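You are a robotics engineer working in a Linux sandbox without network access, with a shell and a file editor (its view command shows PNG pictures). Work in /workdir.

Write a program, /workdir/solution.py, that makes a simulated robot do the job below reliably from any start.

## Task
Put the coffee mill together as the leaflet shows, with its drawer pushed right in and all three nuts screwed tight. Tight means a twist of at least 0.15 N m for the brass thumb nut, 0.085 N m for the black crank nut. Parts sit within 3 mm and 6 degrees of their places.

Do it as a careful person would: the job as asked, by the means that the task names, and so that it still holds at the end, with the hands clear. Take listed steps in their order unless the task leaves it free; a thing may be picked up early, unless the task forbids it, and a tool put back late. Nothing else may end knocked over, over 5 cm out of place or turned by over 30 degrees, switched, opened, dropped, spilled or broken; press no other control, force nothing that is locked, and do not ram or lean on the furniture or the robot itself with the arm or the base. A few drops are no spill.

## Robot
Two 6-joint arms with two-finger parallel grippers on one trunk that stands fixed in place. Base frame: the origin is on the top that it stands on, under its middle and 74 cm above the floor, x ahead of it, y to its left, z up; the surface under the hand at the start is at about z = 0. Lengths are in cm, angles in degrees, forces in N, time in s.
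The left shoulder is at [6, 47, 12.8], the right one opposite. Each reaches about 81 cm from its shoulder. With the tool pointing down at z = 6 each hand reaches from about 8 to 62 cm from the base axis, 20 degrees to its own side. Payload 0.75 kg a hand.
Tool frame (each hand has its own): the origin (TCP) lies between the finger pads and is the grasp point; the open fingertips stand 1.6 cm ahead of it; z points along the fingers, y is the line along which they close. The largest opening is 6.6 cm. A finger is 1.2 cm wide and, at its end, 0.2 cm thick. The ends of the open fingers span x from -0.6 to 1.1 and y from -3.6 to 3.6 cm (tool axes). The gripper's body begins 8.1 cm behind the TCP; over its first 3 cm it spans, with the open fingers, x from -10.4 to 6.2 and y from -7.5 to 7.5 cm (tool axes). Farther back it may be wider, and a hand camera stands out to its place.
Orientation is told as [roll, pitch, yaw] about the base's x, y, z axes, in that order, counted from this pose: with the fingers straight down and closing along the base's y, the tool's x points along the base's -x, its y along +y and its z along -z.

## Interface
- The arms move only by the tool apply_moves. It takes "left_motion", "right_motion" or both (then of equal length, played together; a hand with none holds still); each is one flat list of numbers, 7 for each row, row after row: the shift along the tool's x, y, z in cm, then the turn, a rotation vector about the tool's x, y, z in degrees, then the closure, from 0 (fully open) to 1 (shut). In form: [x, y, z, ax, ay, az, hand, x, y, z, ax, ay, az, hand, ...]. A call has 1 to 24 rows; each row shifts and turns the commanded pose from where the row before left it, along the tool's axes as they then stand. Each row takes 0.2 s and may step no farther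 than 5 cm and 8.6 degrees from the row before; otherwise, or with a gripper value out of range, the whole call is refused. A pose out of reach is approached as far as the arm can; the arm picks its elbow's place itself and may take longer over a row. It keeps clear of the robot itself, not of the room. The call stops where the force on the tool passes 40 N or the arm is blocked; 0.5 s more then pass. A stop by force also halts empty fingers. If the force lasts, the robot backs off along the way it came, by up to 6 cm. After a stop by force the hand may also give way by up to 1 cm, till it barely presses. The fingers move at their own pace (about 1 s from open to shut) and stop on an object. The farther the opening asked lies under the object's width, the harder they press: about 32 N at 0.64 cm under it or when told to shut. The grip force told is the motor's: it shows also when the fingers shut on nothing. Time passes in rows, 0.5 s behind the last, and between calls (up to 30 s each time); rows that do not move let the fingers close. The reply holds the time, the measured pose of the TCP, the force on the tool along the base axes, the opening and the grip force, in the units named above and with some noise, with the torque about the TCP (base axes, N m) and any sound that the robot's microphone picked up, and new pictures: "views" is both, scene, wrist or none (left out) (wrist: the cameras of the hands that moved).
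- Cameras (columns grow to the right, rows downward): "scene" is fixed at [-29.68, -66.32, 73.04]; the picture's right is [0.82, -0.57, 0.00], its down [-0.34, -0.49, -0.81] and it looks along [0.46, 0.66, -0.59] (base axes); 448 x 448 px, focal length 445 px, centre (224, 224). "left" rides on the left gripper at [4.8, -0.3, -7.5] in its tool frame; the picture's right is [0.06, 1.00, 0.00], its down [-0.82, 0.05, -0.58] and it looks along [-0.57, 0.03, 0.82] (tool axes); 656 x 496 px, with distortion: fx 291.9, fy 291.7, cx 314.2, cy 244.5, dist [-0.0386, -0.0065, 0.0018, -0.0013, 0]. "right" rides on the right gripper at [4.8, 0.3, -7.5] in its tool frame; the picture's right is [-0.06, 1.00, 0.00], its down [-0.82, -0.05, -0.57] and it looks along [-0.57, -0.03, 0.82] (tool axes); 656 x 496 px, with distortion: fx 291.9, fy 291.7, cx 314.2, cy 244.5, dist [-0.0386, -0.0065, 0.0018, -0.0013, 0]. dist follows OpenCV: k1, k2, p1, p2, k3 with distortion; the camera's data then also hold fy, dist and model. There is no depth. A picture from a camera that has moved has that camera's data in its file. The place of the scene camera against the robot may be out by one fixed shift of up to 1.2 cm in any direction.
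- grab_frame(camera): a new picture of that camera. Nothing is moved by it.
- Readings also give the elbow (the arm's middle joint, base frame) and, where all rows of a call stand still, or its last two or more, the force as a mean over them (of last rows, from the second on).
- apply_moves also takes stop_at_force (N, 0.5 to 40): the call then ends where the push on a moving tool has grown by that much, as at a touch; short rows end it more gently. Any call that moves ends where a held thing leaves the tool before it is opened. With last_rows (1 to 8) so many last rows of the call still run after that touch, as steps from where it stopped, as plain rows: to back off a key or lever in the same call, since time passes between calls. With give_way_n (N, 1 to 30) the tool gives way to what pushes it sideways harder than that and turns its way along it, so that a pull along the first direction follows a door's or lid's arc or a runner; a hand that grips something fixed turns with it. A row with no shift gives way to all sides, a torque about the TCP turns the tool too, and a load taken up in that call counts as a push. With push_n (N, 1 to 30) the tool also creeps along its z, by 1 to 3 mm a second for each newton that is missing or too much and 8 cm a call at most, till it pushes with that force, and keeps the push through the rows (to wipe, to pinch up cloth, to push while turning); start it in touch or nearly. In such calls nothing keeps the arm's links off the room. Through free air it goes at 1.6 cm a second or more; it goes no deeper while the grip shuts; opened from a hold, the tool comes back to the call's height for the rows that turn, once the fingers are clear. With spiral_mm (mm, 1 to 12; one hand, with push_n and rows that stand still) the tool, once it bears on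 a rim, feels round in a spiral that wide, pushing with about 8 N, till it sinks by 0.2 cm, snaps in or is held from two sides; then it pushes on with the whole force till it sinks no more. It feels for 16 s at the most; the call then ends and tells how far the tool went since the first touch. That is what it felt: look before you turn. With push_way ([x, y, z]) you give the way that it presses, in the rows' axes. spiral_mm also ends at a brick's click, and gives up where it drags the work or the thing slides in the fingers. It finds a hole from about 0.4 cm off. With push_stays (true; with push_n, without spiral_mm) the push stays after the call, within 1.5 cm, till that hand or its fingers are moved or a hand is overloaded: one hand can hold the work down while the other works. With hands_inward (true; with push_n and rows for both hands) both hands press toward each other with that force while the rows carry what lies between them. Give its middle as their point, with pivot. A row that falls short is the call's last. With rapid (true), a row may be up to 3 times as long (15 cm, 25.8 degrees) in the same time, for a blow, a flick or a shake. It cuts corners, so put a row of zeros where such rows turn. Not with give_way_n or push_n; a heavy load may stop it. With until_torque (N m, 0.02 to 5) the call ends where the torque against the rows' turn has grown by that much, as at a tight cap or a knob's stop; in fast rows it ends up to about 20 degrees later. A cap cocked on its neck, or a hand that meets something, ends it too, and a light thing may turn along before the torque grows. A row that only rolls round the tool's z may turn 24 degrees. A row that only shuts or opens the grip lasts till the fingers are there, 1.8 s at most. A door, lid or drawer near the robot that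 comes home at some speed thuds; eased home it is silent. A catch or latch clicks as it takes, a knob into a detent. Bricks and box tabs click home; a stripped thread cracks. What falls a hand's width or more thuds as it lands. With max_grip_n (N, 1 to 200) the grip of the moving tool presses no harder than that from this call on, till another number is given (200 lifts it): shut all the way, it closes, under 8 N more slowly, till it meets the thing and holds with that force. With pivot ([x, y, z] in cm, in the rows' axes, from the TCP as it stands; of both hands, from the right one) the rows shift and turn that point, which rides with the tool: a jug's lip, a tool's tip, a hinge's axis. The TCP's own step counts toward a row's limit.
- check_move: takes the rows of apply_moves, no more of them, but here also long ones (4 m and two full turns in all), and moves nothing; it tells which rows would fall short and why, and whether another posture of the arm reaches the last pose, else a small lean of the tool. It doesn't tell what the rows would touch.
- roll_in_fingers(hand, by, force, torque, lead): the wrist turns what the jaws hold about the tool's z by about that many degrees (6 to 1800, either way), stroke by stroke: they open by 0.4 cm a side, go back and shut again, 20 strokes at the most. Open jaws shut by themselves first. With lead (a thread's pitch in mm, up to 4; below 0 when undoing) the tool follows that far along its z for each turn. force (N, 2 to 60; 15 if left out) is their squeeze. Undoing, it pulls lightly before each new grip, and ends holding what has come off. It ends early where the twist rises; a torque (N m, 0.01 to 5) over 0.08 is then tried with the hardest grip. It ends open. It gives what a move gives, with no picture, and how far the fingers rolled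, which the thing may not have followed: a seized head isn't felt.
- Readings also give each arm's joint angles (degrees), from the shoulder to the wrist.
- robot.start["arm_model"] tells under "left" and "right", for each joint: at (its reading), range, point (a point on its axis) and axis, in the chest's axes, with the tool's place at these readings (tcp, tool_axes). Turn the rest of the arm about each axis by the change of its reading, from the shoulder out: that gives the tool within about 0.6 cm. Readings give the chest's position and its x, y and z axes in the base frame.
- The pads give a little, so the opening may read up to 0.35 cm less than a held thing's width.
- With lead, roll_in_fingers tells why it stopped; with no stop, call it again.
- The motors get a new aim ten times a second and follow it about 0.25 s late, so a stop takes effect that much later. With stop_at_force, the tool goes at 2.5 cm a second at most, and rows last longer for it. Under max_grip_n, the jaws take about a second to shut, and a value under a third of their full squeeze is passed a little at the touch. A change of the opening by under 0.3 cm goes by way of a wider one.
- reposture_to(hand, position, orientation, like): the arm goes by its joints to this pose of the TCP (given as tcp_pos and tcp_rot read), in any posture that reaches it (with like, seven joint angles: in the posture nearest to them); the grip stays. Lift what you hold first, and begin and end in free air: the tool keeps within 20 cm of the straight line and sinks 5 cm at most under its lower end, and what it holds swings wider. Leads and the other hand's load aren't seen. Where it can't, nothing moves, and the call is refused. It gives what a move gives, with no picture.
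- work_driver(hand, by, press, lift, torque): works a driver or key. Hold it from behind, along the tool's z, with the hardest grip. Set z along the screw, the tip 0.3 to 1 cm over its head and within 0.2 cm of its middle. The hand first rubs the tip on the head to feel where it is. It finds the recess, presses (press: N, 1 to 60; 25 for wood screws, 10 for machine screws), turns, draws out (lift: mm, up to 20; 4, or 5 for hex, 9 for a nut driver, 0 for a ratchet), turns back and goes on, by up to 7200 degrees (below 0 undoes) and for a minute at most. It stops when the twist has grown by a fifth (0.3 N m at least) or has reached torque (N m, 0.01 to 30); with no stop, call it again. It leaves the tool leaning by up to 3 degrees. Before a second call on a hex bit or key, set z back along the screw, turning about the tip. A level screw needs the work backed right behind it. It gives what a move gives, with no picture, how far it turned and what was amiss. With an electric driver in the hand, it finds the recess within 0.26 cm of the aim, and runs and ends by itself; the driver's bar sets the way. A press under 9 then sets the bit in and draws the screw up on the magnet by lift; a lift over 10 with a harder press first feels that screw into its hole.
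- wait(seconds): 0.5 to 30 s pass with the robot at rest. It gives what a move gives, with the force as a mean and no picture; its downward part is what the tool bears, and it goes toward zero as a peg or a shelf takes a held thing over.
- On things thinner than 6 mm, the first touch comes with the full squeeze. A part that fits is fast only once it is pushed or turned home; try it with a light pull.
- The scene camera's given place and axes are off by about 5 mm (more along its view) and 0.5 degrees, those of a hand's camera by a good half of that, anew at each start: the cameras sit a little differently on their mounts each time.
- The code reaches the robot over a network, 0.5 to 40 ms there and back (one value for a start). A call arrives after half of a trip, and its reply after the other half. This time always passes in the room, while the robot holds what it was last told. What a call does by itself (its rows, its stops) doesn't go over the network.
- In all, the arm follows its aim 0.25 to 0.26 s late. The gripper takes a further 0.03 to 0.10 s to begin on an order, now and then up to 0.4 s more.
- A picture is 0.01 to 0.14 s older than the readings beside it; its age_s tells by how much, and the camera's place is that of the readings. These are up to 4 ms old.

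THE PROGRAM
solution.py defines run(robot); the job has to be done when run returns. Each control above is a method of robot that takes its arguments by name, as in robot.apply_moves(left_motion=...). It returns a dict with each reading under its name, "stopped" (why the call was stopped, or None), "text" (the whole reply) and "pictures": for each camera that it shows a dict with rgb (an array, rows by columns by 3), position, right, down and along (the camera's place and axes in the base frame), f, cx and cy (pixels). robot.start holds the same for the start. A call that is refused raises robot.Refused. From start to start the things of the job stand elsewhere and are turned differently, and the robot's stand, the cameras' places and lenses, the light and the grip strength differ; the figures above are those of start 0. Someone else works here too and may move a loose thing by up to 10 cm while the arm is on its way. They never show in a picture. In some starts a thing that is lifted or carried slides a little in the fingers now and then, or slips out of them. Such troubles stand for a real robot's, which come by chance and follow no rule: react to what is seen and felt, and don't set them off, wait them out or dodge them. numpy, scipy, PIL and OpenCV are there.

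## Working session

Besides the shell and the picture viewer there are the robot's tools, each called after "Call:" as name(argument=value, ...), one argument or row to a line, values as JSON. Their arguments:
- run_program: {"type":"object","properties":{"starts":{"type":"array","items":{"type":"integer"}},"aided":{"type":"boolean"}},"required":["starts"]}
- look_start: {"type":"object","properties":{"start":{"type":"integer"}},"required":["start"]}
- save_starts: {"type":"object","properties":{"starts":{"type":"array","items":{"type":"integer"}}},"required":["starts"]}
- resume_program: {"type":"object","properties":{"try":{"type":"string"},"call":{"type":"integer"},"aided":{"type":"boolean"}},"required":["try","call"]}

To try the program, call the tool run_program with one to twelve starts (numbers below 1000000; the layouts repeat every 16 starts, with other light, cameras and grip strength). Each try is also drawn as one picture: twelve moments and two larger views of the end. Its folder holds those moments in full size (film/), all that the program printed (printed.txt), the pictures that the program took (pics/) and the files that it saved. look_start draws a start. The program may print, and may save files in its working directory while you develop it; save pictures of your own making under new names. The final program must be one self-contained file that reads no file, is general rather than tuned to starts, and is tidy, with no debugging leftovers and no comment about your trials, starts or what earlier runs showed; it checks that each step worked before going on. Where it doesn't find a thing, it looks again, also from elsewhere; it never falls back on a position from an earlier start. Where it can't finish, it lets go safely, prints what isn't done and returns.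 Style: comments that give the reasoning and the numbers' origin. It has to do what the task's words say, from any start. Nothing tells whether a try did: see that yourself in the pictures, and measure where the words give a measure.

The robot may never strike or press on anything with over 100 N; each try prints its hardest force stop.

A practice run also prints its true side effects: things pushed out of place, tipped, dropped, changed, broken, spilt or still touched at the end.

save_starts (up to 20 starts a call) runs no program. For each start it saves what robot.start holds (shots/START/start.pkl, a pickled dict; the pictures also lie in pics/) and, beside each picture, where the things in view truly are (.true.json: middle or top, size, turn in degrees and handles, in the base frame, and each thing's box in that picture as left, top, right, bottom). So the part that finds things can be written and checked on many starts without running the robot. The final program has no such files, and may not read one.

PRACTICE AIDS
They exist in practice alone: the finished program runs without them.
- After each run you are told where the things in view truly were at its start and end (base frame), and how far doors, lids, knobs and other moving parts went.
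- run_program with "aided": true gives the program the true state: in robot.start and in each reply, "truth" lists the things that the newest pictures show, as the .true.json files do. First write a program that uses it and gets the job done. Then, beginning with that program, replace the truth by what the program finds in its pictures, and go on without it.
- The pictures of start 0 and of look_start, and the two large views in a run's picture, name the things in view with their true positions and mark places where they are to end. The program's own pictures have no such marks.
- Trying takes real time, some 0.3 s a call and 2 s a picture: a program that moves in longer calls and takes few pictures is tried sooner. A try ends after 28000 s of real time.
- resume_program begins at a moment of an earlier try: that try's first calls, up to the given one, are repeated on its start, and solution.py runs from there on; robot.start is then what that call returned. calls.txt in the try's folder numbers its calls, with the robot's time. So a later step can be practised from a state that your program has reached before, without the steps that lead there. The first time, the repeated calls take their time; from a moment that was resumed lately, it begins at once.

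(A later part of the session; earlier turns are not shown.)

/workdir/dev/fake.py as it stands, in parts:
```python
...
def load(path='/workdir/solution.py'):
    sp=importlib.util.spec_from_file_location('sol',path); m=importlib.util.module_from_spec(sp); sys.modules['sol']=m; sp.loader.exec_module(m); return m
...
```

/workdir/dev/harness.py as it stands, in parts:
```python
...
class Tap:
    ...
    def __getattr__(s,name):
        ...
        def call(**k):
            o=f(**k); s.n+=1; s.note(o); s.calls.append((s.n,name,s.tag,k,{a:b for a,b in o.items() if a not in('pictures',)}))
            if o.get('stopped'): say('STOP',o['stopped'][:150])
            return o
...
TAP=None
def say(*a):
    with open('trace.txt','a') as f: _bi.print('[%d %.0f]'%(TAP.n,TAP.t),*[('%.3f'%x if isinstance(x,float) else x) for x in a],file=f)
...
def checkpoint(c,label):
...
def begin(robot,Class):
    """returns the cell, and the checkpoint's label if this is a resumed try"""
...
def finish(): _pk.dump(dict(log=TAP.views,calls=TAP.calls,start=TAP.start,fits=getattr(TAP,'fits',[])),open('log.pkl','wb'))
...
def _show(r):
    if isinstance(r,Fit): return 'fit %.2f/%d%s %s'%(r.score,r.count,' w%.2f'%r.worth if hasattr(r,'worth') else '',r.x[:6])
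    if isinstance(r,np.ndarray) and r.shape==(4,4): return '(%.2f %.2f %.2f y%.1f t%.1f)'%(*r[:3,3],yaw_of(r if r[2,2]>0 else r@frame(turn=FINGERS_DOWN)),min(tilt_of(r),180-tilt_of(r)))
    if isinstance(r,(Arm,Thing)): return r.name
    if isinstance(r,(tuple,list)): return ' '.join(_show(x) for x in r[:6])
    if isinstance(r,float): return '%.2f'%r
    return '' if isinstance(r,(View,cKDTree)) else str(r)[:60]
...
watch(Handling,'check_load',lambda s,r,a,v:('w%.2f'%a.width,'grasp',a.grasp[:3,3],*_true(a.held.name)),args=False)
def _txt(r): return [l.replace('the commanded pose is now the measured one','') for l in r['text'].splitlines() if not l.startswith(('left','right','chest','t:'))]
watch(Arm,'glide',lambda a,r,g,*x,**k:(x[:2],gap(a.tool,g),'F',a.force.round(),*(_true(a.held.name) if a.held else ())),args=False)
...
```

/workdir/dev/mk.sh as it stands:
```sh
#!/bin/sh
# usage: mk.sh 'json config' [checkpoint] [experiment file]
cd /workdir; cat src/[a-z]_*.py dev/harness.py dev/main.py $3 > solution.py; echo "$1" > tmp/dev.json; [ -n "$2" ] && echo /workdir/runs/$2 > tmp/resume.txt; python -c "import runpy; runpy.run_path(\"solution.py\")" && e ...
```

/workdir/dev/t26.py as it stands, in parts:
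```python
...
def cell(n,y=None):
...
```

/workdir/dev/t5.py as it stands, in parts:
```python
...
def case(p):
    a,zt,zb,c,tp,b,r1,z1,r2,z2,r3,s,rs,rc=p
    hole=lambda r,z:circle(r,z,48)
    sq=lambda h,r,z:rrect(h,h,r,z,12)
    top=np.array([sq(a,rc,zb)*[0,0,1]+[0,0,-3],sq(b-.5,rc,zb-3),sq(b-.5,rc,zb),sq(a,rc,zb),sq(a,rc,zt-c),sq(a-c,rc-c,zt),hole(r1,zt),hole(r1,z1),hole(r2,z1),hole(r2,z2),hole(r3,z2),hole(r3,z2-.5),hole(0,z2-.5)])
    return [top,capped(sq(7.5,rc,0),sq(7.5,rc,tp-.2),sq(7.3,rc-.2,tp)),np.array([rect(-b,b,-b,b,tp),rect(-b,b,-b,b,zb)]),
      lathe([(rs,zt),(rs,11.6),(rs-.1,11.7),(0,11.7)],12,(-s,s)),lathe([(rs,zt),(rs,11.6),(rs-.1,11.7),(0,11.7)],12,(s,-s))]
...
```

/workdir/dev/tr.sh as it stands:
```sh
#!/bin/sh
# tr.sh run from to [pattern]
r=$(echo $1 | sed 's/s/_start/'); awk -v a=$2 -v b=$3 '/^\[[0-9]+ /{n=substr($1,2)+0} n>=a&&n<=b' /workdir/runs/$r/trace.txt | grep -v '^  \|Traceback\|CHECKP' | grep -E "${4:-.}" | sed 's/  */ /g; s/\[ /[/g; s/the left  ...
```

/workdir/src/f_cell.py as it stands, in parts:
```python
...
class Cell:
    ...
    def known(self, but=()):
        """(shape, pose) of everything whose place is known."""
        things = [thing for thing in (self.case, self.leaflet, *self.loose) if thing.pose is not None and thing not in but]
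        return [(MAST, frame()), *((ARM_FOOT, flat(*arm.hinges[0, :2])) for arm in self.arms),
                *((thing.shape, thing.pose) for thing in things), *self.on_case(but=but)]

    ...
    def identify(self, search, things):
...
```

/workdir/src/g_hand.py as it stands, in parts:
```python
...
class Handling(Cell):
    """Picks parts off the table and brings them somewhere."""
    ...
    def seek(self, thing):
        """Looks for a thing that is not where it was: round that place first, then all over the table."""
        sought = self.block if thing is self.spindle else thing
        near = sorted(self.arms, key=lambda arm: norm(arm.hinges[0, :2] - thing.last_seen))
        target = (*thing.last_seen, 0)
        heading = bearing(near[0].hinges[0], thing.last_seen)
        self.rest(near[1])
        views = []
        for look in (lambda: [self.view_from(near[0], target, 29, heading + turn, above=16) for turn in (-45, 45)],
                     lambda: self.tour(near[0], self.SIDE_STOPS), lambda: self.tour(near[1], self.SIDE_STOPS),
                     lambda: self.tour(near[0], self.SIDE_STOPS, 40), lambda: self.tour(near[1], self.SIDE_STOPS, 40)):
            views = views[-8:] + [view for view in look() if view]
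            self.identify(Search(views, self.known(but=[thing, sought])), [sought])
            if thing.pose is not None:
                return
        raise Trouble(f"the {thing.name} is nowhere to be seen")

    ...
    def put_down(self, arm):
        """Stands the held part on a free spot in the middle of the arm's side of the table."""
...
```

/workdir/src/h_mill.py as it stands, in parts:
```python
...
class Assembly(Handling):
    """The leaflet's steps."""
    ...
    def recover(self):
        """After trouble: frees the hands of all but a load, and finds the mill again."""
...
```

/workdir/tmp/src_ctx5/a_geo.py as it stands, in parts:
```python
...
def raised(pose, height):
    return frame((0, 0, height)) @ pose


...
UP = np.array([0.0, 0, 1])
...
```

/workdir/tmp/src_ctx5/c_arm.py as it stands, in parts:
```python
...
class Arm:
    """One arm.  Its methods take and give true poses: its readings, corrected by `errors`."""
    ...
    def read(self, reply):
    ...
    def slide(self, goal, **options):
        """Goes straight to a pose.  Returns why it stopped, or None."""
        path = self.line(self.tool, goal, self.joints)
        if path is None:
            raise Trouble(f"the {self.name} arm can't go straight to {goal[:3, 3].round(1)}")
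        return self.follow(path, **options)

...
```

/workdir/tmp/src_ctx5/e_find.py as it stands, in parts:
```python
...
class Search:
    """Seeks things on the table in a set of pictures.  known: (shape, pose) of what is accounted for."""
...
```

View /workdir/tmp/m.png

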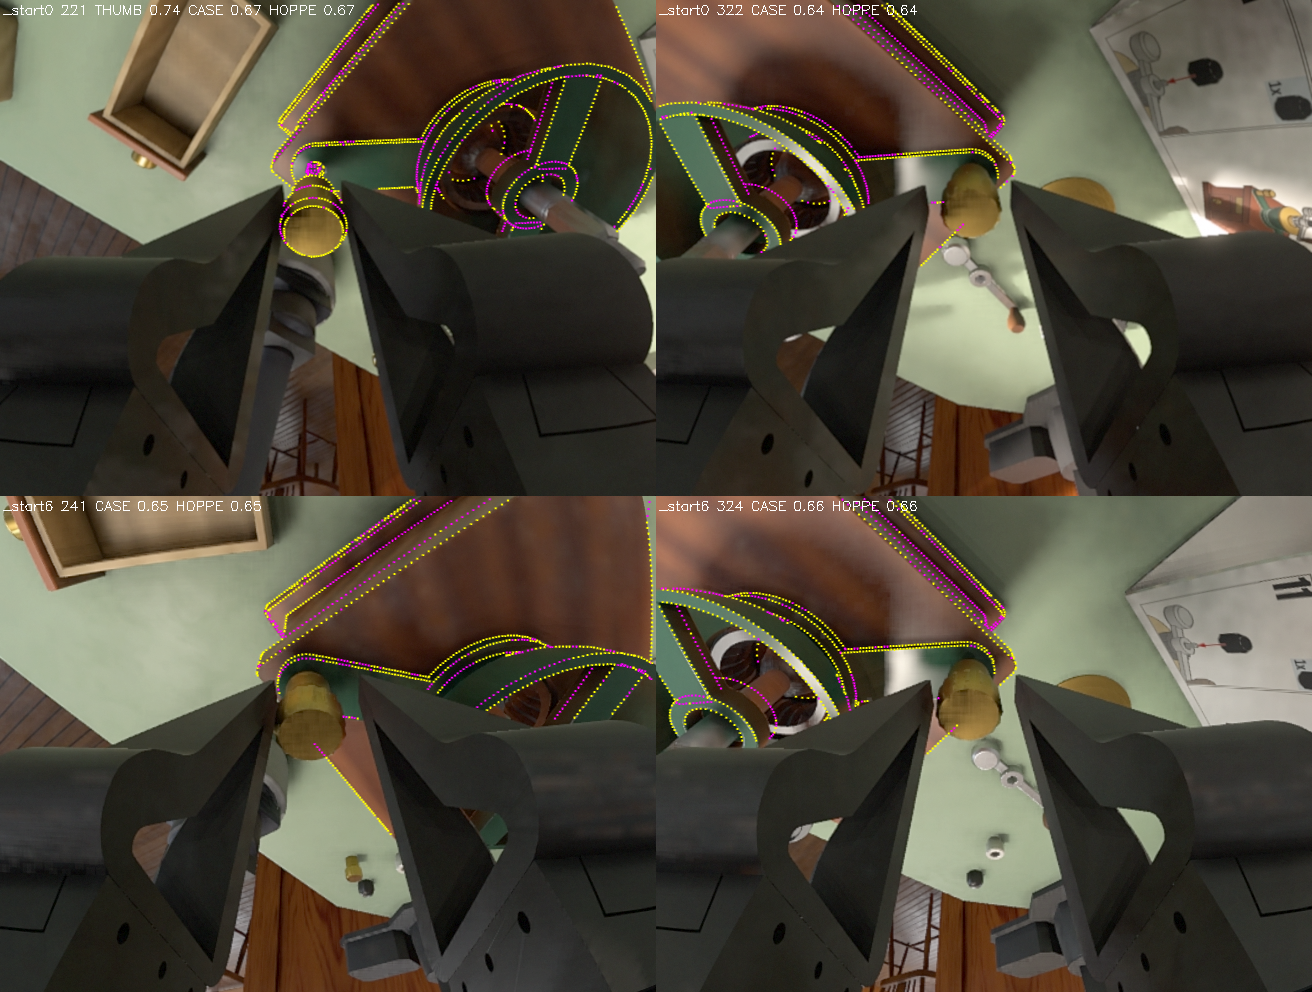

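```bash
cd /workdir && cat > dev/main.py <<'E'
def run(robot):
    cfg=_js.load(open('/workdir/tmp/dev.json')); c,label=begin(robot,Assembly); TAP.fits=[]; TAP.cell=c; t0=_tm.process_time()
    cfg.update(cfg.get(_os.getcwd().split('start')[-1],{})); TAP.cap=cfg.get('cap',1e9)
    steps=c.steps(); names=[n for n,_ in steps]; skip=list(cfg.get('skip',()))
    try:
        for name,f in steps[names.index(label)+1 if label else 0:]:
            if any(name.startswith(s) for s in skip): continue
            TAP.tag=name
            for attempt in range(cfg.get('tries',4)):
                try:
                    if attempt: c.recover()
                    r=f(); break
                except (Trouble,robot.Refused) as e:
                    say('TROUBLE',repr(e),_tb.format_exc().splitlines()[-4:-1:2]); print('TROUBLE',name,str(e)[:80],end='; ')
            else:
                print('GAVE UP',name,end='; ')
                if name.startswith(('drawer','case','first','second')):
                    if name=='drawer': skip.append('drawer')
                    for a in c.arms:
                        if a.held: c.put_down(a)
                    c.recover(); continue
                break
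            say('DONE',name,_show(r),'cpu %.0f'%(_tm.process_time()-t0)); print(name[:9],'%.0f'%TAP.t,end='; '); checkpoint(c,name)
            if name==cfg.get('until'): break
    except Exception as e:
        say(_tb.format_exc()); print('FAILED',TAP.tag,repr(e)[:150])
    finally: finish()
E
python - <<'E'
p='/workdir/dev/harness.py'; s=open(p).read()
s=s.replace("            o=f(**k); s.n+=1;","            if s.t>getattr(s,'cap',1e9): raise RuntimeError('time cap')\n            o=f(**k); s.n+=1;")
open(p,'w').write(s)
E
dev/mk.sh '{"tries":3,"cap":1250,"1":{"skip":["drawer","case"]},"3":{"skip":["drawer","case"]},"5":{"skip":["drawer","case"]}}'; head -3 runs/020_start0/printed.txt; cat > dev/smoke.py <<'E'
"""runs the new steps on the kinematic stand-in with vision stubbed, to catch plain errors"""
from t26 import *
import builtins
S.say=lambda *a:None; S._true=lambda n:(); S._txt=lambda r:''
c=cell(int(sys.argv[1]),2); F=c.robot
Assembly.sight=lambda s,a,but=():(None,s.case.pose)
class X: pass
def insp(s,v,case,part,*a):
    f=X(); f.pose=s.mounted[part]; f.score=.9; f.x=np.zeros(6); return f
Assembly.inspect=insp; Handling.spot=lambda s,a,t:0; Handling.check_load=lambda s,a,v:None; Arm.look=lambda a:None
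g=Arm.grip
def grip(a,w,force=200):
    r=g(a,w,force)
    if w==0: a.width=WIDTH; a.closure=1-WIDTH/6.6
    return r
Arm.grip=grip
def press(a,f,d=0,**k): a.slide(raised(a.tool,-d))
Arm.press=press
ro=Arm.roll
def roll(a,angle,adv=0,**k):
    for _ in range(40): ro(a,angle/40,adv/40)
    a.torque=np.array([0,0,.3 if k else a.torque[2]]); a.reply={}
Arm.roll=roll
tk=Handling.take
def take(s,t,*a,**k):
    global WIDTH; WIDTH=t.grip.width; return tk(s,t,*a,**k)
Handling.take=take
mv=Assembly.move_case
def move(s,g):
    global WIDTH; WIDTH=4.65; return mv(s,g)
Assembly.move_case=move
for name,f in c.steps()[1:]:
    t=F.t
    try: f()
    except Trouble as e: print('TROUBLE',e)
    print(name,'%.0f'%(F.t-t),end='; ')
E
cd dev; python smoke.py 0; python smoke.py 2
```

```text
built
survey 65; TROUBLE drawer the drawer could not be picked up; TROUBLE drawer the drawer could not be picked up; GAVE UP drawer
drawer 61; drawer right in 17; case back in its place 18; spindle 61; ring burr 67; hopper 69; TROUBLE the thumb nut does not get tight
first thumb nut 3661; TROUBLE the thumb nut does not get tight
second thumb nut 3654; bush 27; cover 64; collar 42; crank 43; TROUBLE the crank nut does not get tight
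crank nut 3633; drawer 62; drawer right in 17; case back in its place 20; spindle 44; ring burr 68; hopper 32; TROUBLE the thumb nut does not get tight
first thumb nut 3661; Traceback (most recent call last):
  File "/workdir/dev/smoke.py", line 34, in <module>
    try: f()
         ~^^
  File "/workdir/tmp/sol_5870.py", line 1702, in <lambda>
  File "/workdir/tmp/sol_5870.py", line 1670, in screw_on
  File "/workdir/tmp/sol_5870.py", line 1431, in bring
  File "/workdir/dev/smoke.py", line 26, in take
    global WIDTH; WIDTH=t.grip.width; return tk(s,t,*a,**k)
                                             ~~^^^^^^^^^^^^
  File "/workdir/tmp/sol_5870.py", line 1248, in take
  File "/workdir/tmp/sol_5870.py", line 1224, in seek
  File "/workdir/tmp/sol_5870.py", line 1148, in identify
  File "/workdir/tmp/sol_5870.py", line 1033, in find
  File "/workdir/tmp/sol_5870.py", line 999, in evidence
    dout = self.data[indx]
           ~~~~~~~~~^^^^^^
IndexError: too many indices for array: array is 1-dimensional, but 2 were indexed
```

```bash
cd /workdir && python - <<'E'
p='src/g_hand.py'; s=open(p).read()
s=s.replace('''            self.identify(Search(views, self.known(but=[thing, sought])), [sought])
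''','''            if views:
                self.identify(Search(views, self.known(but=[thing, sought])), [sought])
''')
open(p,'w').write(s)
E
dev/mk.sh '{"tries":3,"cap":1250,"1":{"skip":["drawer","case"]},"3":{"skip":["drawer","case"]},"5":{"skip":["drawer","case"]}}'
```

```text
built
```

Call:
run_program(
  starts=[0,2,7,1,3,5],
  aided=true,
)

```text
start 0: the program ran to its end; ended at 1168 s after 913 calls; force stops 0; side effects: none; picture: runs/021_start0/film.png
truly, at the start (base frame, cm): small grounds drawer middle [9.1, 15.6, 2.4], turned -88.0 degrees; steel burr spindle middle [1.5, 29.5, 6.6], turned -79.0 degrees; grey ring burr middle [12.3, 27.6, 1.1], turned -86.0 degrees; green iron hopper middle [27.8, 21.8, 2.0], turned -92.0 degrees; white bearing bush middle [14.3, -25.2, 1.0], turned -126.0 degrees; brass hopper cover middle [23.4, -15.8, 0.6], turned -102.0 degrees; black notched collar middle [18.8, -30.9, 0.5], turned -74.0 degrees; balanced steel crank middle [13.9, -15.5, 1.6], turned -98.0 degrees; brass thumb nut middle [8.4, -8.2, 1.3], turned -90.0 degrees; brass thumb nut middle [-2.2, -17.1, 1.3], turned -64.0 degrees; black crank nut middle [2.6, -12.1, 1.0], turned -107.0 degrees; leaflet middle [41.2, -26.6, 13.3], turned -93.0 degrees
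truly, at the end (base frame, cm): small grounds drawer middle [16.2, 0.1, 3.6], turned -91.0 degrees; green iron hopper middle [18.7, -0.1, 12.0], turned 134.0 degrees; brass hopper cover middle [18.7, -0.1, 14.6], turned -73.0 degrees; black notched collar middle [18.7, 0.0, 15.7], turned -168.0 degrees; balanced steel crank middle [18.6, -1.0, 17.7], turned -99.0 degrees; brass thumb nut middle [13.2, 5.8, 11.8], turned 162.0 degrees; brass thumb nut middle [24.1, -5.7, 11.8], turned -67.0 degrees; black crank nut middle [18.7, 0.0, 18.2], turned 118.0 degrees; leaflet middle [41.2, -26.6, 13.3], turned -93.0 degrees; beech spindle block middle [1.4, 29.5, 0.9], turned -79.0 degrees; cherry mill case middle [18.6, 0.0, 5.9], turned -91.0 degrees
survey 66; drawer 153; drawer ri 190; case back 211; spindle 252; TROUBLE ring burr the left arm has no clear way to [19.6 -1.2 22.9]; the ring burr has left the fingers
ring burr 334; hopper 387; first thu 548; second th 742; bush 788; cover 836; collar 888; crank 944; crank nut 1168;

start 2: the program ran to its end; ended at 1209 s after 960 calls; force stops 0; side effects: none; picture: runs/021_start2/film.png
truly, at the start (base frame, cm): small grounds drawer middle [12.5, 11.9, 2.4], turned -85.0 degrees; steel burr spindle middle [4.1, 23.8, 6.6], turned -113.0 degrees; grey ring burr middle [25.4, 14.4, 1.1], turned -57.0 degrees; green iron hopper middle [38.1, 8.9, 2.0], turned -70.0 degrees; white bearing bush middle [2.5, -23.0, 1.0], turned -126.0 degrees; brass hopper cover middle [23.8, -19.0, 0.6], turned -105.0 degrees; black notched collar middle [23.4, -31.6, 0.5], turned -65.0 degrees; balanced steel crank middle [9.7, -19.9, 1.6], turned -76.0 degrees; brass thumb nut middle [6.6, -5.8, 1.3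], turned -68.0 degrees; black crank nut middle [4.9, -29.9, 1.0], turned -62.0 degrees; leaflet middle [41.1, -27.5, 13.3], turned -91.0 degrees; cherry mill case middle [18.5, -3.0, 5.9], turned -90.0 degrees
truly, at the end (base frame, cm): small grounds drawer middle [15.7, -1.0, 3.6], turned -90.0 degrees; green iron hopper middle [18.2, -1.1, 12.0], turned 135.0 degrees; brass hopper cover middle [18.2, -1.1, 14.6], turned -90.0 degrees; black notched collar middle [18.3, -1.1, 15.7], turned -111.0 degrees; balanced steel crank middle [18.0, -2.1, 17.7], turned -103.0 degrees; brass thumb nut middle [12.6, 4.6, 11.8], turned -145.0 degrees; brass thumb nut middle [23.7, -6.7, 11.8], turned -131.0 degrees; black crank nut middle [18.3, -1.1, 18.2], turned 155.0 degrees; leaflet middle [41.1, -27.5, 13.3], turned -91.0 degrees; beech spindle block middle [4.1, 23.9, 0.9], turned -113.0 degrees; cherry mill case middle [18.2, -1.0, 5.9], turned -90.0 degrees
survey 62; drawer 185; drawer ri 206; case back 234; spindle 270; ring burr 320; hopper 382; first thu 635; second th 778; bush 820; cover 862; collar 911; crank 970; crank nut 1209;

start 7: the program ran to its end; ended at 1110 s after 859 calls; force stops 0; side effects: none; picture: runs/021_start7/film.png
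truly, at the start (base frame, cm): small grounds drawer middle [8.5, 13.4, 2.4], turned -105.0 degrees; steel burr spindle middle [-1.2, 24.5, 6.6], turned -82.0 degrees; grey ring burr middle [23.1, 17.6, 1.1], turned -91.0 degrees; green iron hopper middle [34.9, 6.2, 2.0], turned -84.0 degrees; white bearing bush middle [-0.2, -26.0, 1.0], turned -73.0 degrees; brass hopper cover middle [23.6, -18.7, 0.6], turned -89.0 degrees; black notched collar middle [19.5, -30.8, 0.5], turned -76.0 degrees; balanced steel crank middle [15.1, -20.3, 1.6], turned -100.0 degrees; brass thumb nut middle [6.5, -5.8, 1.3], turned -89.0 degrees; brass thumb nut middle [7.1, -27.2, 1.3], turned -122.0 degrees; black crank nut middle [4.6, -19.3, 1.0], turned -69.0 degrees; leaflet middle [42.1, -33.1, 13.3], turned -88.0 degrees
truly, at the end (base frame, cm): small grounds drawer middle [2.5, 6.4, 3.1], turned 169.0 degrees; green iron hopper middle [18.9, -1.5, 12.0], turned 119.0 degrees; brass hopper cover middle [18.9, -1.5, 14.6], turned -71.0 degrees; black notched collar middle [19.0, -1.5, 15.7], turned -118.0 degrees; balanced steel crank middle [18.6, -2.5, 17.7], turned -110.0 degrees; brass thumb nut middle [22.8, -8.5, 11.8], turned -31.0 degrees; brass thumb nut middle [15.0, 5.3, 11.8], turned -137.0 degrees; black crank nut middle [19.0, -1.5, 18.2], turned -135.0 degrees; leaflet middle [42.1, -33.1, 13.3], turned -88.0 degrees; beech spindle block middle [-1.2, 24.6, 0.9], turned -82.0 degrees; cherry mill case middle [18.9, -1.6, 5.9], turned -106.0 degrees
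survey 62; TROUBLE drawer stopped in row 11 (left hand): the held thing left the tool; the commanded pose ; the drawer has left the fingers
TROUBLE drawer the drawer could not be picked up; TROUBLE drawer the drawer could not be picked up; GAVE UP drawer; TROUBLE case back in its place the mill is not where it was; case back 192; spindle 234; TROUBLE ring burr stopped in row 9 (left hand): the held thing left the tool; the commanded pose i; the ring burr has left the fingers
TROUBLE ring burr stopped in row 12 (left hand): the held thing left the tool; the commanded pose ; the ring burr has left the fingers
ring burr 350; hopper 401; first thu 580; second th 740; bush 776; cover 816; collar 863; crank 905; crank nut 1110;

start 1: the program ran to its end; ended at 194 s after 172 calls; force stops 0; side effects: mill ring is still touched; picture: runs/021_start1/film.png
truly, at the start (base frame, cm): small grounds drawer middle [10.5, 16.7, 2.4], turned -90.0 degrees; steel burr spindle middle [1.1, 28.6, 6.6], turned -66.0 degrees; green iron hopper middle [23.8, 22.7, 2.0], turned -95.0 degrees; white bearing bush middle [20.2, -20.6, 1.0], turned -92.0 degrees; brass hopper cover middle [23.8, -13.1, 0.6], turned -86.0 degrees; black notched collar middle [20.5, -26.7, 0.5], turned -92.0 degrees; balanced steel crank middle [15.8, -16.8, 1.6], turned -87.0 degrees; brass thumb nut middle [9.2, -11.1, 1.3], turned -103.0 degrees; brass thumb nut middle [6.2, -18.8, 1.3], turned -110.0 degrees; black crank nut middle [2.5, -28.1, 1.0], turned -71.0 degrees; leaflet middle [41.1, -31.1, 13.3], turned -88.0 degrees
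truly, at the end (base frame, cm): small grounds drawer middle [10.5, 16.7, 2.4], turned -90.0 degrees; steel burr spindle middle [18.5, 2.0, 12.2], turned -151.0 degrees; grey ring burr middle [11.2, 34.0, 3.8], turned -95.0 degrees; green iron hopper middle [23.8, 22.7, 2.0], turned -95.0 degrees; white bearing bush middle [20.2, -20.6, 1.0], turned -92.0 degrees; brass hopper cover middle [23.8, -13.1, 0.6], turned -86.0 degrees; black notched collar middle [20.5, -26.7, 0.5], turned -92.0 degrees; balanced steel crank middle [15.8, -16.8, 1.6], turned -87.0 degrees; brass thumb nut middle [9.2, -11.1, 1.3], turned -103.0 degrees; brass thumb nut middle [6.2, -18.8, 1.3], turned -110.0 degrees; black crank nut middle [2.5, -28.1, 1.0], turned -71.0 degrees; beech spindle block middle [1.2, 28.8, 0.9], turned -66.0 degrees; leaflet middle [41.1, -31.1, 13.3], turned -88.0 degrees; cherry mill case middle [18.5, 2.0, 5.9], turned -90.0 degrees
survey 73; TROUBLE spindle the left arm can't go straight to [ 1.3 29.2  9.2]; spindle 171; TROUBLE ring burr the left arm has no clear way to [19.   1.6 22.1]; TROUBLE ring burr the left arm has no clear way to [19.   1.6 22.1]; TROUBLE ring burr the left arm has no clear way to [19.   1.6 22.1]; GAVE UP ring burr;

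start 3: the program ran to its end; ended at 878 s after 658 calls; force stops 0; side effects: none; picture: runs/021_start3/film.png
truly, at the start (base frame, cm): small grounds drawer middle [2.5, 19.9, 2.4], turned -91.0 degrees; steel burr spindle middle [3.5, 32.4, 6.6], turned -118.0 degrees; grey ring burr middle [13.7, 27.5, 1.1], turned -81.0 degrees; green iron hopper middle [27.1, 21.5, 2.0], turned -69.0 degrees; white bearing bush middle [14.3, -26.9, 1.0], turned -66.0 degrees; brass hopper cover middle [20.3, -15.2, 0.6], turned -97.0 degrees; black notched collar middle [20.4, -27.1, 0.5], turned -70.0 degrees; balanced steel crank middle [8.2, -14.9, 1.6], turned -86.0 degrees; brass thumb nut middle [2.6, -8.8, 1.3], turned -94.0 degrees; brass thumb nut middle [0.3, -16.4, 1.3], turned -70.0 degrees; black crank nut middle [14.5, -31.7, 1.0], turned -100.0 degrees; leaflet middle [40.4, -25.0, 13.3], turned -87.0 degrees; beech spindle block middle [3.5, 32.4, 0.9], turned -118.0 degrees; cherry mill case middle [18.5, 2.0, 5.9], turned -90.0 degrees
truly, at the end (base frame, cm): small grounds drawer middle [2.5, 19.9, 2.4], turned -91.0 degrees; steel burr spindle middle [18.5, 2.0, 12.2], turned -90.0 degrees; grey ring burr middle [18.5, 2.0, 9.7], turned -112.0 degrees; green iron hopper middle [18.5, 1.9, 12.0], turned 135.0 degrees; white bearing bush middle [14.3, -26.9, 1.0], turned -66.0 degrees; brass hopper cover middle [20.3, -15.2, 0.6], turned -97.0 degrees; black notched collar middle [20.4, -27.1, 0.5], turned -70.0 degrees; balanced steel crank middle [8.2, -14.9, 1.6], turned -86.0 degrees; brass thumb nut middle [12.9, 7.6, 11.8], turned -82.0 degrees; brass thumb nut middle [24.2, -3.5, 11.8], turned -61.0 degrees;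 black crank nut middle [14.5, -31.7, 1.0], turned -100.0 degrees; leaflet middle [40.4, -25.0, 13.3], turned -87.0 degrees; cherry mill case middle [18.5, 2.0, 5.9], turned -90.0 degrees; beech spindle block middle [3.5, 32.5, 0.9], turned -118.0 degrees
survey 61; spindle 114; ring burr 169; hopper 290; first thu 439; second th 598; TROUBLE bush the bush could not be picked up; TROUBLE bush the bush could not be picked up; TROUBLE bush the bush could not be picked up; GAVE UP bush;

start 5: the program ran to its end; ended at 980 s after 792 calls; force stops 0; side effects: none; picture: runs/021_start5/film.png
truly, at the start (base frame, cm): small grounds drawer middle [13.4, 17.6, 2.4], turned -92.0 degrees; steel burr spindle middle [6.0, 34.6, 6.6], turned -58.0 degrees; grey ring burr middle [20.0, 29.2, 1.1], turned -60.0 degrees; green iron hopper middle [37.1, 13.5, 2.0], turned -57.0 degrees; white bearing bush middle [5.2, -25.1, 1.0], turned -109.0 degrees; brass hopper cover middle [19.8, -15.0, 0.6], turned -101.0 degrees; black notched collar middle [21.4, -30.6, 0.5], turned -115.0 degrees; balanced steel crank middle [9.2, -15.8, 1.6], turned -111.0 degrees; brass thumb nut middle [1.1, -8.9, 1.3], turned -82.0 degrees; brass thumb nut middle [-3.6, -15.8, 1.3], turned -87.0 degrees; black crank nut middle [9.2, -31.5, 1.0], turned -80.0 degrees; leaflet middle [41.3, -21.9, 13.3], turned -87.0 degrees; beech spindle block middle [6.0, 34.6, 0.9], turned -58.0 degrees
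truly, at the end (base frame, cm): small grounds drawer middle [13.4, 17.6, 2.4], turned -92.0 degrees; steel burr spindle middle [18.1, 1.5, 12.2], turned 84.0 degrees; grey ring burr middle [18.1, 1.5, 9.7], turned -80.0 degrees; green iron hopper middle [18.0, 1.6, 12.0], turned -51.0 degrees; white bearing bush middle [5.2, -25.1, 1.0], turned -109.0 degrees; brass hopper cover middle [19.8, -15.0, 0.6], turned -101.0 degrees; black notched collar middle [21.4, -30.6, 0.5], turned -115.0 degrees; balanced steel crank middle [9.2, -15.8, 1.6], turned -111.0 degrees; brass thumb nut middle [13.1, 7.7, 11.8], turned -43.0 degrees; brass thumb nut middle [23.0, -4.6, 11.8], turned -168.0 degrees; black crank nut middle [9.2, -31.5, 1.0], turned -80.0 degrees; cherry mill case middle [18.1, 1.6, 5.9], turned -96.0 degrees; beech spindle block middle [5.9, 34.4, 0.9], turned -58.0 degrees; leaflet middle [41.3, -21.9, 13.3], turned -87.0 degrees
survey 63; spindle 134; ring burr 178; hopper 248; first thu 470; second th 702; TROUBLE bush the bush could not be picked up; TROUBLE bush the bush could not be picked up; TROUBLE bush the bush could not be picked up; GAVE UP bush;
```

```bash
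cd /workdir; for s in 0 2; do echo "== $s"; W=200 dev/tr.sh 021s$s 0 400 'ENTER|TROUBLE|move_case|room_for|GAP|put_down|seek'; done; echo; grep -A400 'DONE hopper' runs/021_start0/trace.txt | grep -E 'STROKE|TWIST|DRIFT|DONE|FORK' | sed 's/  */ /g; s/\[ /[/g; s/the commanded pose is now the measured one//; s/TRUE//g' | cut -c1-230 | head -60
```

```text
== 0
[70 66] room_for_drawer left -> (21.09 2.97 0.00 y-24.4 t0.0) (19.09 1.97 0.00 y-0.4 t0.0)
[94 107] move_case (21.09 2.97 0.00 y-24.4 t0.0) -> None (21.42 3.08 0.00 y-24.0 t0.0) TRUE [20.8, 3.2] y-114 t0 z0.0
[133 144] ENTER [-15.36 -0.01 1.14] [-0.01 -0.37 0.02] TRUE [10.4, 7.8] y-114 t0 z1.2 TRUE [20.8, 3.2] y-114 t0 z0.0
[146 155] GAP 5.700 TRUE [13.4, 6.5] y-114 t1 z1.1 TRUE [20.8, 3.2] y-114 t0 z0.0
[170 176] GAP 0.326 TRUE [18.5, 4.2] y-114 t0 z1.2 TRUE [20.8, 3.2] y-114 t0 z0.0
[187 190] GAP 0.067 TRUE [18.5, 4.2] y-114 t0 z1.2 TRUE [20.8, 3.2] y-114 t0 z0.0
[207 211] move_case (19.09 0.00 0.00 y-0.4 t0.0) -> None (19.29 -0.02 0.00 y-1.1 t0.0) TRUE [18.6, 0.0] y-91 t0 z0.0
[263 269] TROUBLE Trouble('the left arm has no clear way to [19.6 -1.2 22.9]') [' ~~~~~~~~~~^^^^^^^^^^^^^^^^^^^^^^^^^^^^^^^^^^^^^^^^^^^^^^^^^', ' raise Trouble(f"the {self.name} arm has no clear way t
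[278 286] seek ring burr -> None (12.76 27.98 0.10 y0.4 t0.0) TRUE [12.1, 28.0] y-89 t0 z0.0
== 2
[64 62] room_for_drawer left -> (19.86 -1.96 0.00 y-39.5 t0.0) (18.86 -2.96 0.00 y0.5 t0.0)
[89 106] move_case (19.86 -1.96 0.00 y-39.5 t0.0) -> None (20.26 -1.73 0.00 y-38.4 t0.0) TRUE [19.9, -1.7] y-129 t0 z0.0
[128 143] ENTER [-16.95 -0.18 1.13] [0.03 -0.07 -0.01] TRUE [9.8, 6.3] y-129 t0 z1.2 TRUE [19.9, -1.7] y-129 t0 z0.0
[143 155] ENTER [-16.93 -0.21 1.06] [-0.24 -0.54 1.27] TRUE [9.8, 6.3] y-128 t0 z1.1 TRUE [19.9, -1.7] y-129 t0 z0.0
[165 173] ENTER [-15.31 -0.13 1.2 ] [-0.36 0.86 0.62] TRUE [11.0, 5.5] y-129 t0 z1.2 TRUE [19.9, -1.7] y-129 t0 z0.0
[181 187] GAP 5.435 TRUE [13.8, 3.3] y-130 t1 z1.1 TRUE [19.9, -1.7] y-129 t0 z0.0
[203 206] GAP -0.015 TRUE [18.0, -0.1] y-129 t0 z1.2 TRUE [19.9, -1.7] y-129 t0 z0.0
[227 234] move_case (18.86 -0.96 0.00 y0.5 t0.0) -> None (18.62 -1.05 0.00 y0.5 t0.0) TRUE [18.2, -1.1] y-90 t0 z0.0

[374 387] DONE hopper 0.10 fit 0.79/838 [0.13 0. 0.08 -0.31 -0.16 -0. ] cpu 41
[436 467] STROKE [0.03 0.03 0.36] 0.420 1.980 159.324 [0.07 0.02 0.02] [1. -2. -0.] []  [13.1, 5.7] y-138 t0 z11.0  [18.7, 0.0] y28 t0 z6.3  [18.6, 0.0] y-91 t0 z0.0
[440 479] STROKE [0.03 0.05 0.23] 0.340 2.000 159.123 [-0.27 0.09 0.06] [-0. -0. 0.] []  [13.1, 5.7] y-96 t0 z10.9  [18.7, 0.0] y28 t0 z6.3  [18.6, 0.0] y-91 t0 z0.0
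[444 490] STROKE [0. 0.1 0.15] 0.260 1.990 159.445 [0.28 0.04 0.04] [0. -5. 3.] []  [13.1, 5.7] y-53 t0 z10.8  [18.7, 0.0] y28 t0 z6.3  [18.6, 0.0] y-91 t0 z0.0
[448 502] STROKE [0. 0.14 0.08] 0.180 1.990 159.450 [0.31 -0.02 0.02] [1. -4. 3.] []  [13.1, 5.8] y-12 t0 z10.7  [18.7, 0.0] y28 t0 z6.3  [18.6, 0.0] y-91 t0 z0.0
[452 514] STROKE [0.02 0.14 0.04] 0.100 1.970 158.891 [0.26 0.21 0.08] [1. -5. 4.] []  [13.1, 5.8] y30 t0 z10.7  [18.7, 0.0] y28 t0 z6.3  [18.6, 0.0] y-91 t0 z0.0
[456 525] STROKE [0.03 0.1 -0.08] 0.020 2.010 159.474 [0.22 -0.09 0.02] [1. -3. 1.] []  [13.1, 5.8] y71 t0 z10.6  [18.6, 0.0] y28 t0 z6.3  [18.6, 0.1] y-91 t0 z0.0
[460 536] STROKE [0. 0.11 -0.11] -0.060 2.020 127.735 [0.35 -0.06 -0.05] [0. -4. 2.] ['stopped in row 16 (left hand): the torque grew by the amount asked; ']  [13.1, 5.8] y-180 t0 z10.5  [18.6, 0.0] y27 t0 z6.3  [18.6, 0.1] y-91 t
[462 538] TWIST 129.302 0.090  [13.1, 5.8] y179 t0 z10.5  [18.6, 0.1] y-91 t0 z0.0 []
[463 538] TWIST 131.120 0.110  [13.1, 5.8] y177 t0 z10.5  [18.6, 0.1] y-91 t0 z0.0 []
[464 539] TWIST 133.622 0.080  [13.1, 5.8] y174 t0 z10.5  [18.6, 0.1] y-91 t0 z0.0 []
[465 540] TWIST 136.230 0.140  [13.1, 5.8] y172 t0 z10.5  [18.6, 0.1] y-91 t0 z0.0 []
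[466 541] TWIST 138.333 0.210  [13.1, 5.8] y170 t0 z10.5  [18.6, 0.1] y-91 t0 z0.0 []
[467 542] TWIST 140.825 0.170  [13.1, 5.8] y167 t0 z10.5  [18.6, 0.1] y-91 t0 z0.0 []
[468 543] TWIST 143.077 0.200  [13.1, 5.8] y165 t0 z10.5  [18.6, 0.1] y-91 t0 z0.0 []
[469 544] TWIST 145.369 0.240  [13.1, 5.8] y163 t0 z10.5  [18.6, 0.1] y-91 t0 z0.0 []
[470 545] TWIST 145.760 0.250  [13.1, 5.8] y163 t0 z10.5  [18.6, 0.1] y-91 t0 z0.0 []
[471 546] TWIST 146.009 0.260  [13.1, 5.8] y162 t0 z10.5  [18.6, 0.1] y-91 t0 z0.0 []
[474 548] DONE first thumb nut fit 0.80/143 [-0. 0.02 0.25 -0.62 0.62 -0.07] cpu 47
[518 609] STROKE [-0.02 -0.07 0.32] 0.420 2.000 160.075 [-0.2 0.21 0.01] [2. 6. 10.] []  [24.1, -5.6] y-12 t0 z11.0  [18.7, 0.0] y28 t0 z6.3  [18.6, 0.1] y-91 t0 z0.0
[521 616] DRIFT [-0.03 -0.05 0.1 ] 0.420 2.020
[535 636] STROKE [-0. -0. 0.21] 0.340 2.000 159.582 [-0.11 0.15 0.05] [1. 1. 3.] []  [24.1, -5.6] y30 t0 z10.9  [18.7, 0.0] y28 t0 z6.3  [18.6, 0.1] y-91 t0 z0.0
[538 642] DRIFT [-0.08 -0.09 0.01] 0.340 2.010
[553 662] STROKE [0.01 -0.05 0.25] 0.260 1.990 159.458 [-0.27 0.09 0.04] [5. 11. -0.] []  [24.1, -5.6] y73 t0 z10.8  [18.7, 0.0] y28 t0 z6.3  [18.6, 0.1] y-91 t0 z0.0
[557 673] STROKE [-0. -0.11 0.26] 0.180 1.990 159.480 [-0.2 0.07 0.03] [3. 6. 0.] []  [24.1, -5.7] y119 t0 z10.7  [18.7, 0.0] y27 t0 z6.3  [18.6, 0.0] y-91 t0 z0.0
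[561 684] STROKE [-0.04 -0.18 0.34] 0.100 1.990 159.612 [-0.15 0.02 0.01] [3. 5. -0.] []  [24.1, -5.7] y162 t0 z10.7  [18.6, 0.0] y27 t0 z6.3  [18.6, 0.0] y-91 t0 z0.0
[565 694] STROKE [-0.04 -0.12 0.34] 0.020 1.970 159.662 [0.09 -0.1 0.01] [1. 0. 0.] []  [24.1, -5.7] y-156 t0 z10.6  [18.6, 0.0] y27 t0 z6.3  [18.6, 0.0] y-91 t0 z0.0
[568 700] DRIFT [-0.02 -0.1 0.4 ] 0.020 2.010
[591 733] STROKE [-0.01 -0.03 -0.03] -0.060 2.000 109.873 [0.19 -0.03 -0.1 ] [-1. -2. -0.] ['stopped in row 15 (right hand): the torque grew by the amount asked; ']  [24.1, -5.7] y-56 t0 z10.5  [18.6, 0.0] y27 t0 z6.3  [18.6, 0.0]
[593 735] TWIST 110.389 0.170  [24.1, -5.7] y-57 t0 z10.5  [18.6, 0.0] y-91 t0 z0.0 []
[594 736] TWIST 112.620 0.130  [24.1, -5.7] y-59 t0 z10.5  [18.6, 0.0] y-91 t0 z0.0 []
[595 737] TWIST 114.993 0.190  [24.1, -5.7] y-62 t0 z10.5  [18.6, 0.0] y-91 t0 z0.0 []
[596 738] TWIST 117.223 0.230  [24.1, -5.7] y-64 t0 z10.5  [18.6, 0.0] y-91 t0 z0.0 []
[597 738] TWIST 119.694 0.260  [24.1, -5.7] y-66 t0 z10.5  [18.6, 0.0] y-91 t0 z0.0 []
[598 739] TWIST 120.099 0.290  [24.1, -5.7] y-67 t0 z10.5  [18.6, 0.0] y-91 t0 z0.0 []
[601 742] DONE second thumb nut fit 0.81/138 [0.03 -0.01 0.08 -0.35 0.25 0.04] cpu 63
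[635 788] DONE bush -0.02 fit 0.77/149 [0.04 -0.03 0.08 0.9 1.3 -0.03] cpu 66
[682 836] DONE cover 0.08 fit 0.83/464 [0.05 0. 0.1 -0.02 -0.66 -0.02] cpu 70
[723 888] DONE collar -0.19 fit 0.84/179 [0.08 0.1 -0.21 -2.16 -0.61 0.08] cpu 74
[773 944] DONE crank 0.01 fit 0.83/385 [-0.13 -0.07 0.02 -0.6 -0.48 1.58] cpu 78
[809 999] FORK [73.3 -12.13 142.08 -0.42 -25.02 -0.56] [-0.03 0.04 -0. -0.11 0.16 0.01]  [18.9, -1.2] y-88 t1 z16.0
[812 1004] FORKED 1.840  [18.8, -1.1] y-90 t0 z16.1  [18.6, 0.0] y-91 t0 z0.0
[827 1025] STROKE [0.02 0.11 0.35] 0.420 2.000 159.348 [0.03 -0.15 0.05] [1. -1. -0.] []  [18.7, 0.1] y-64 t1 z17.7  [18.6, 0.0] y-44 t1 z6.3  [18.6, 0.0] y-91 t0 z0.0
[831 1037] STROKE [0.07 0.22 0.58] 0.340 2.050 159.136 [0.39 0.05 -0.01] [0. -2. -0.] []  [18.7, 0.1] y-20 t1 z17.8  [18.7, 0.0] y-45 t1 z6.4  [18.6, 0.0] y-91 t0 z0.0
[834 1043] DRIFT [-0.06 0.17 0.65] 0.340 2.210
[850 1064] STROKE [0.08 0.17 0.04] 0.260 1.990 159.823 [-0.18 -0.16 0.03] [-1. 2. -0.] []  [18.7, 0.0] y27 t0 z17.6  [18.7, 0.0] y-45 t0 z6.4  [18.6, 0.0] y-91 t0 z0.0
[854 1076] STROKE [0.04 0.16 0.06] 0.180 2.030 159.486 [0.33 -0.04 0.05] [3. -15. 4.] []  [18.7, 0.0] y69 t0 z17.4  [18.7, 0.0] y-45 t0 z6.3  [18.6, 0.0] y-91 t0 z0.0
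[858 1087] STROKE [0.03 0.23 0.2 ] 0.100 2.080 159.884 [-0.3 -0.16 0.05] [-2. 6. -1.] []  [18.7, 0.0] y113 t0 z17.4  [18.7, 0.0] y-45 t0 z6.3  [18.6, 0.0] y-91 t0 z0.0
[862 1099] STROKE [0.03 0.21 0.23] 0.020 2.070 159.553 [-0.32 -0.14 0.06] [-2. 7. -2.] []  [18.7, 0.0] y158 t1 z17.3  [18.7, 0.0] y-45 t1 z6.3  [18.6, 0.0] y-91 t0 z0.0
[866 1112] STROKE [0.14 0.18 0.1 ] -0.060 2.110 159.307 [-0.07 -0.06 0.07] [1. -2. 0.] []  [18.8, 0.0] y-159 t1 z17.2  [18.7, 0.0] y-48 t1 z6.3  [18.6, 0.0] y-91 t0 z0.0
[870 1119] STROKE [0.35 0.22 0.1 ] -0.060 2.160 -109.819 [0.4 0.01 -0.03] [4. -12. 7.] ['stopped in row 3 (left hand): the torque grew by the amount asked; ']  [18.8, -0.1] y-168 t1 z17.2  [18.7, 0.0] y-47 t1 z6.3  [18.6, 0.0] y-9
[872 1122] TWIST -108.563 0.070  [18.8, -0.1] y-170 t1 z17.2  [18.6, 0.0] y-91 t0 z0.0 []
[873 1122] TWIST -106.135 0.180  [18.8, -0.1] y-172 t1 z17.2  [18.6, 0.0] y-91 t0 z0.0 []
[874 1123] TWIST -105.736 0.070  [18.8, -0.1] y-173 t1 z17.2  [18.6, 0.0] y-91 t0 z0.0 []
[875 1124] TWIST -103.373 0.100  [18.8, 0.0] y-175 t1 z17.2  [18.6, 0.0] y-91 t0 z0.0 []
[876 1125] TWIST -100.857 0.130  [18.8, 0.0] y-177 t1 z17.2  [18.6, 0.0] y-91 t0 z0.0 []
[877 1126] TWIST -98.280 0.140  [18.8, 0.0] y-180 t1 z17.2  [18.6, 0.0] y-91 t0 z0.0 []
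[878 1127] TWIST -96.264 0.150  [18.9, -0.1] y178 t1 z17.2  [18.6, 0.0] y-91 t0 z0.0 []
[879 1128] TWIST -95.575 0.150  [18.9, -0.1] y178 t1 z17.2  [18.6, 0.0] y-91 t0 z0.0 []
[880 1129] TWIST -95.210 0.110  [18.9, 0.0] y177 t1 z17.2  [18.6, 0.0] y-91 t0 z0.0 []
```

View /workdir/runs/021_start0/film.png

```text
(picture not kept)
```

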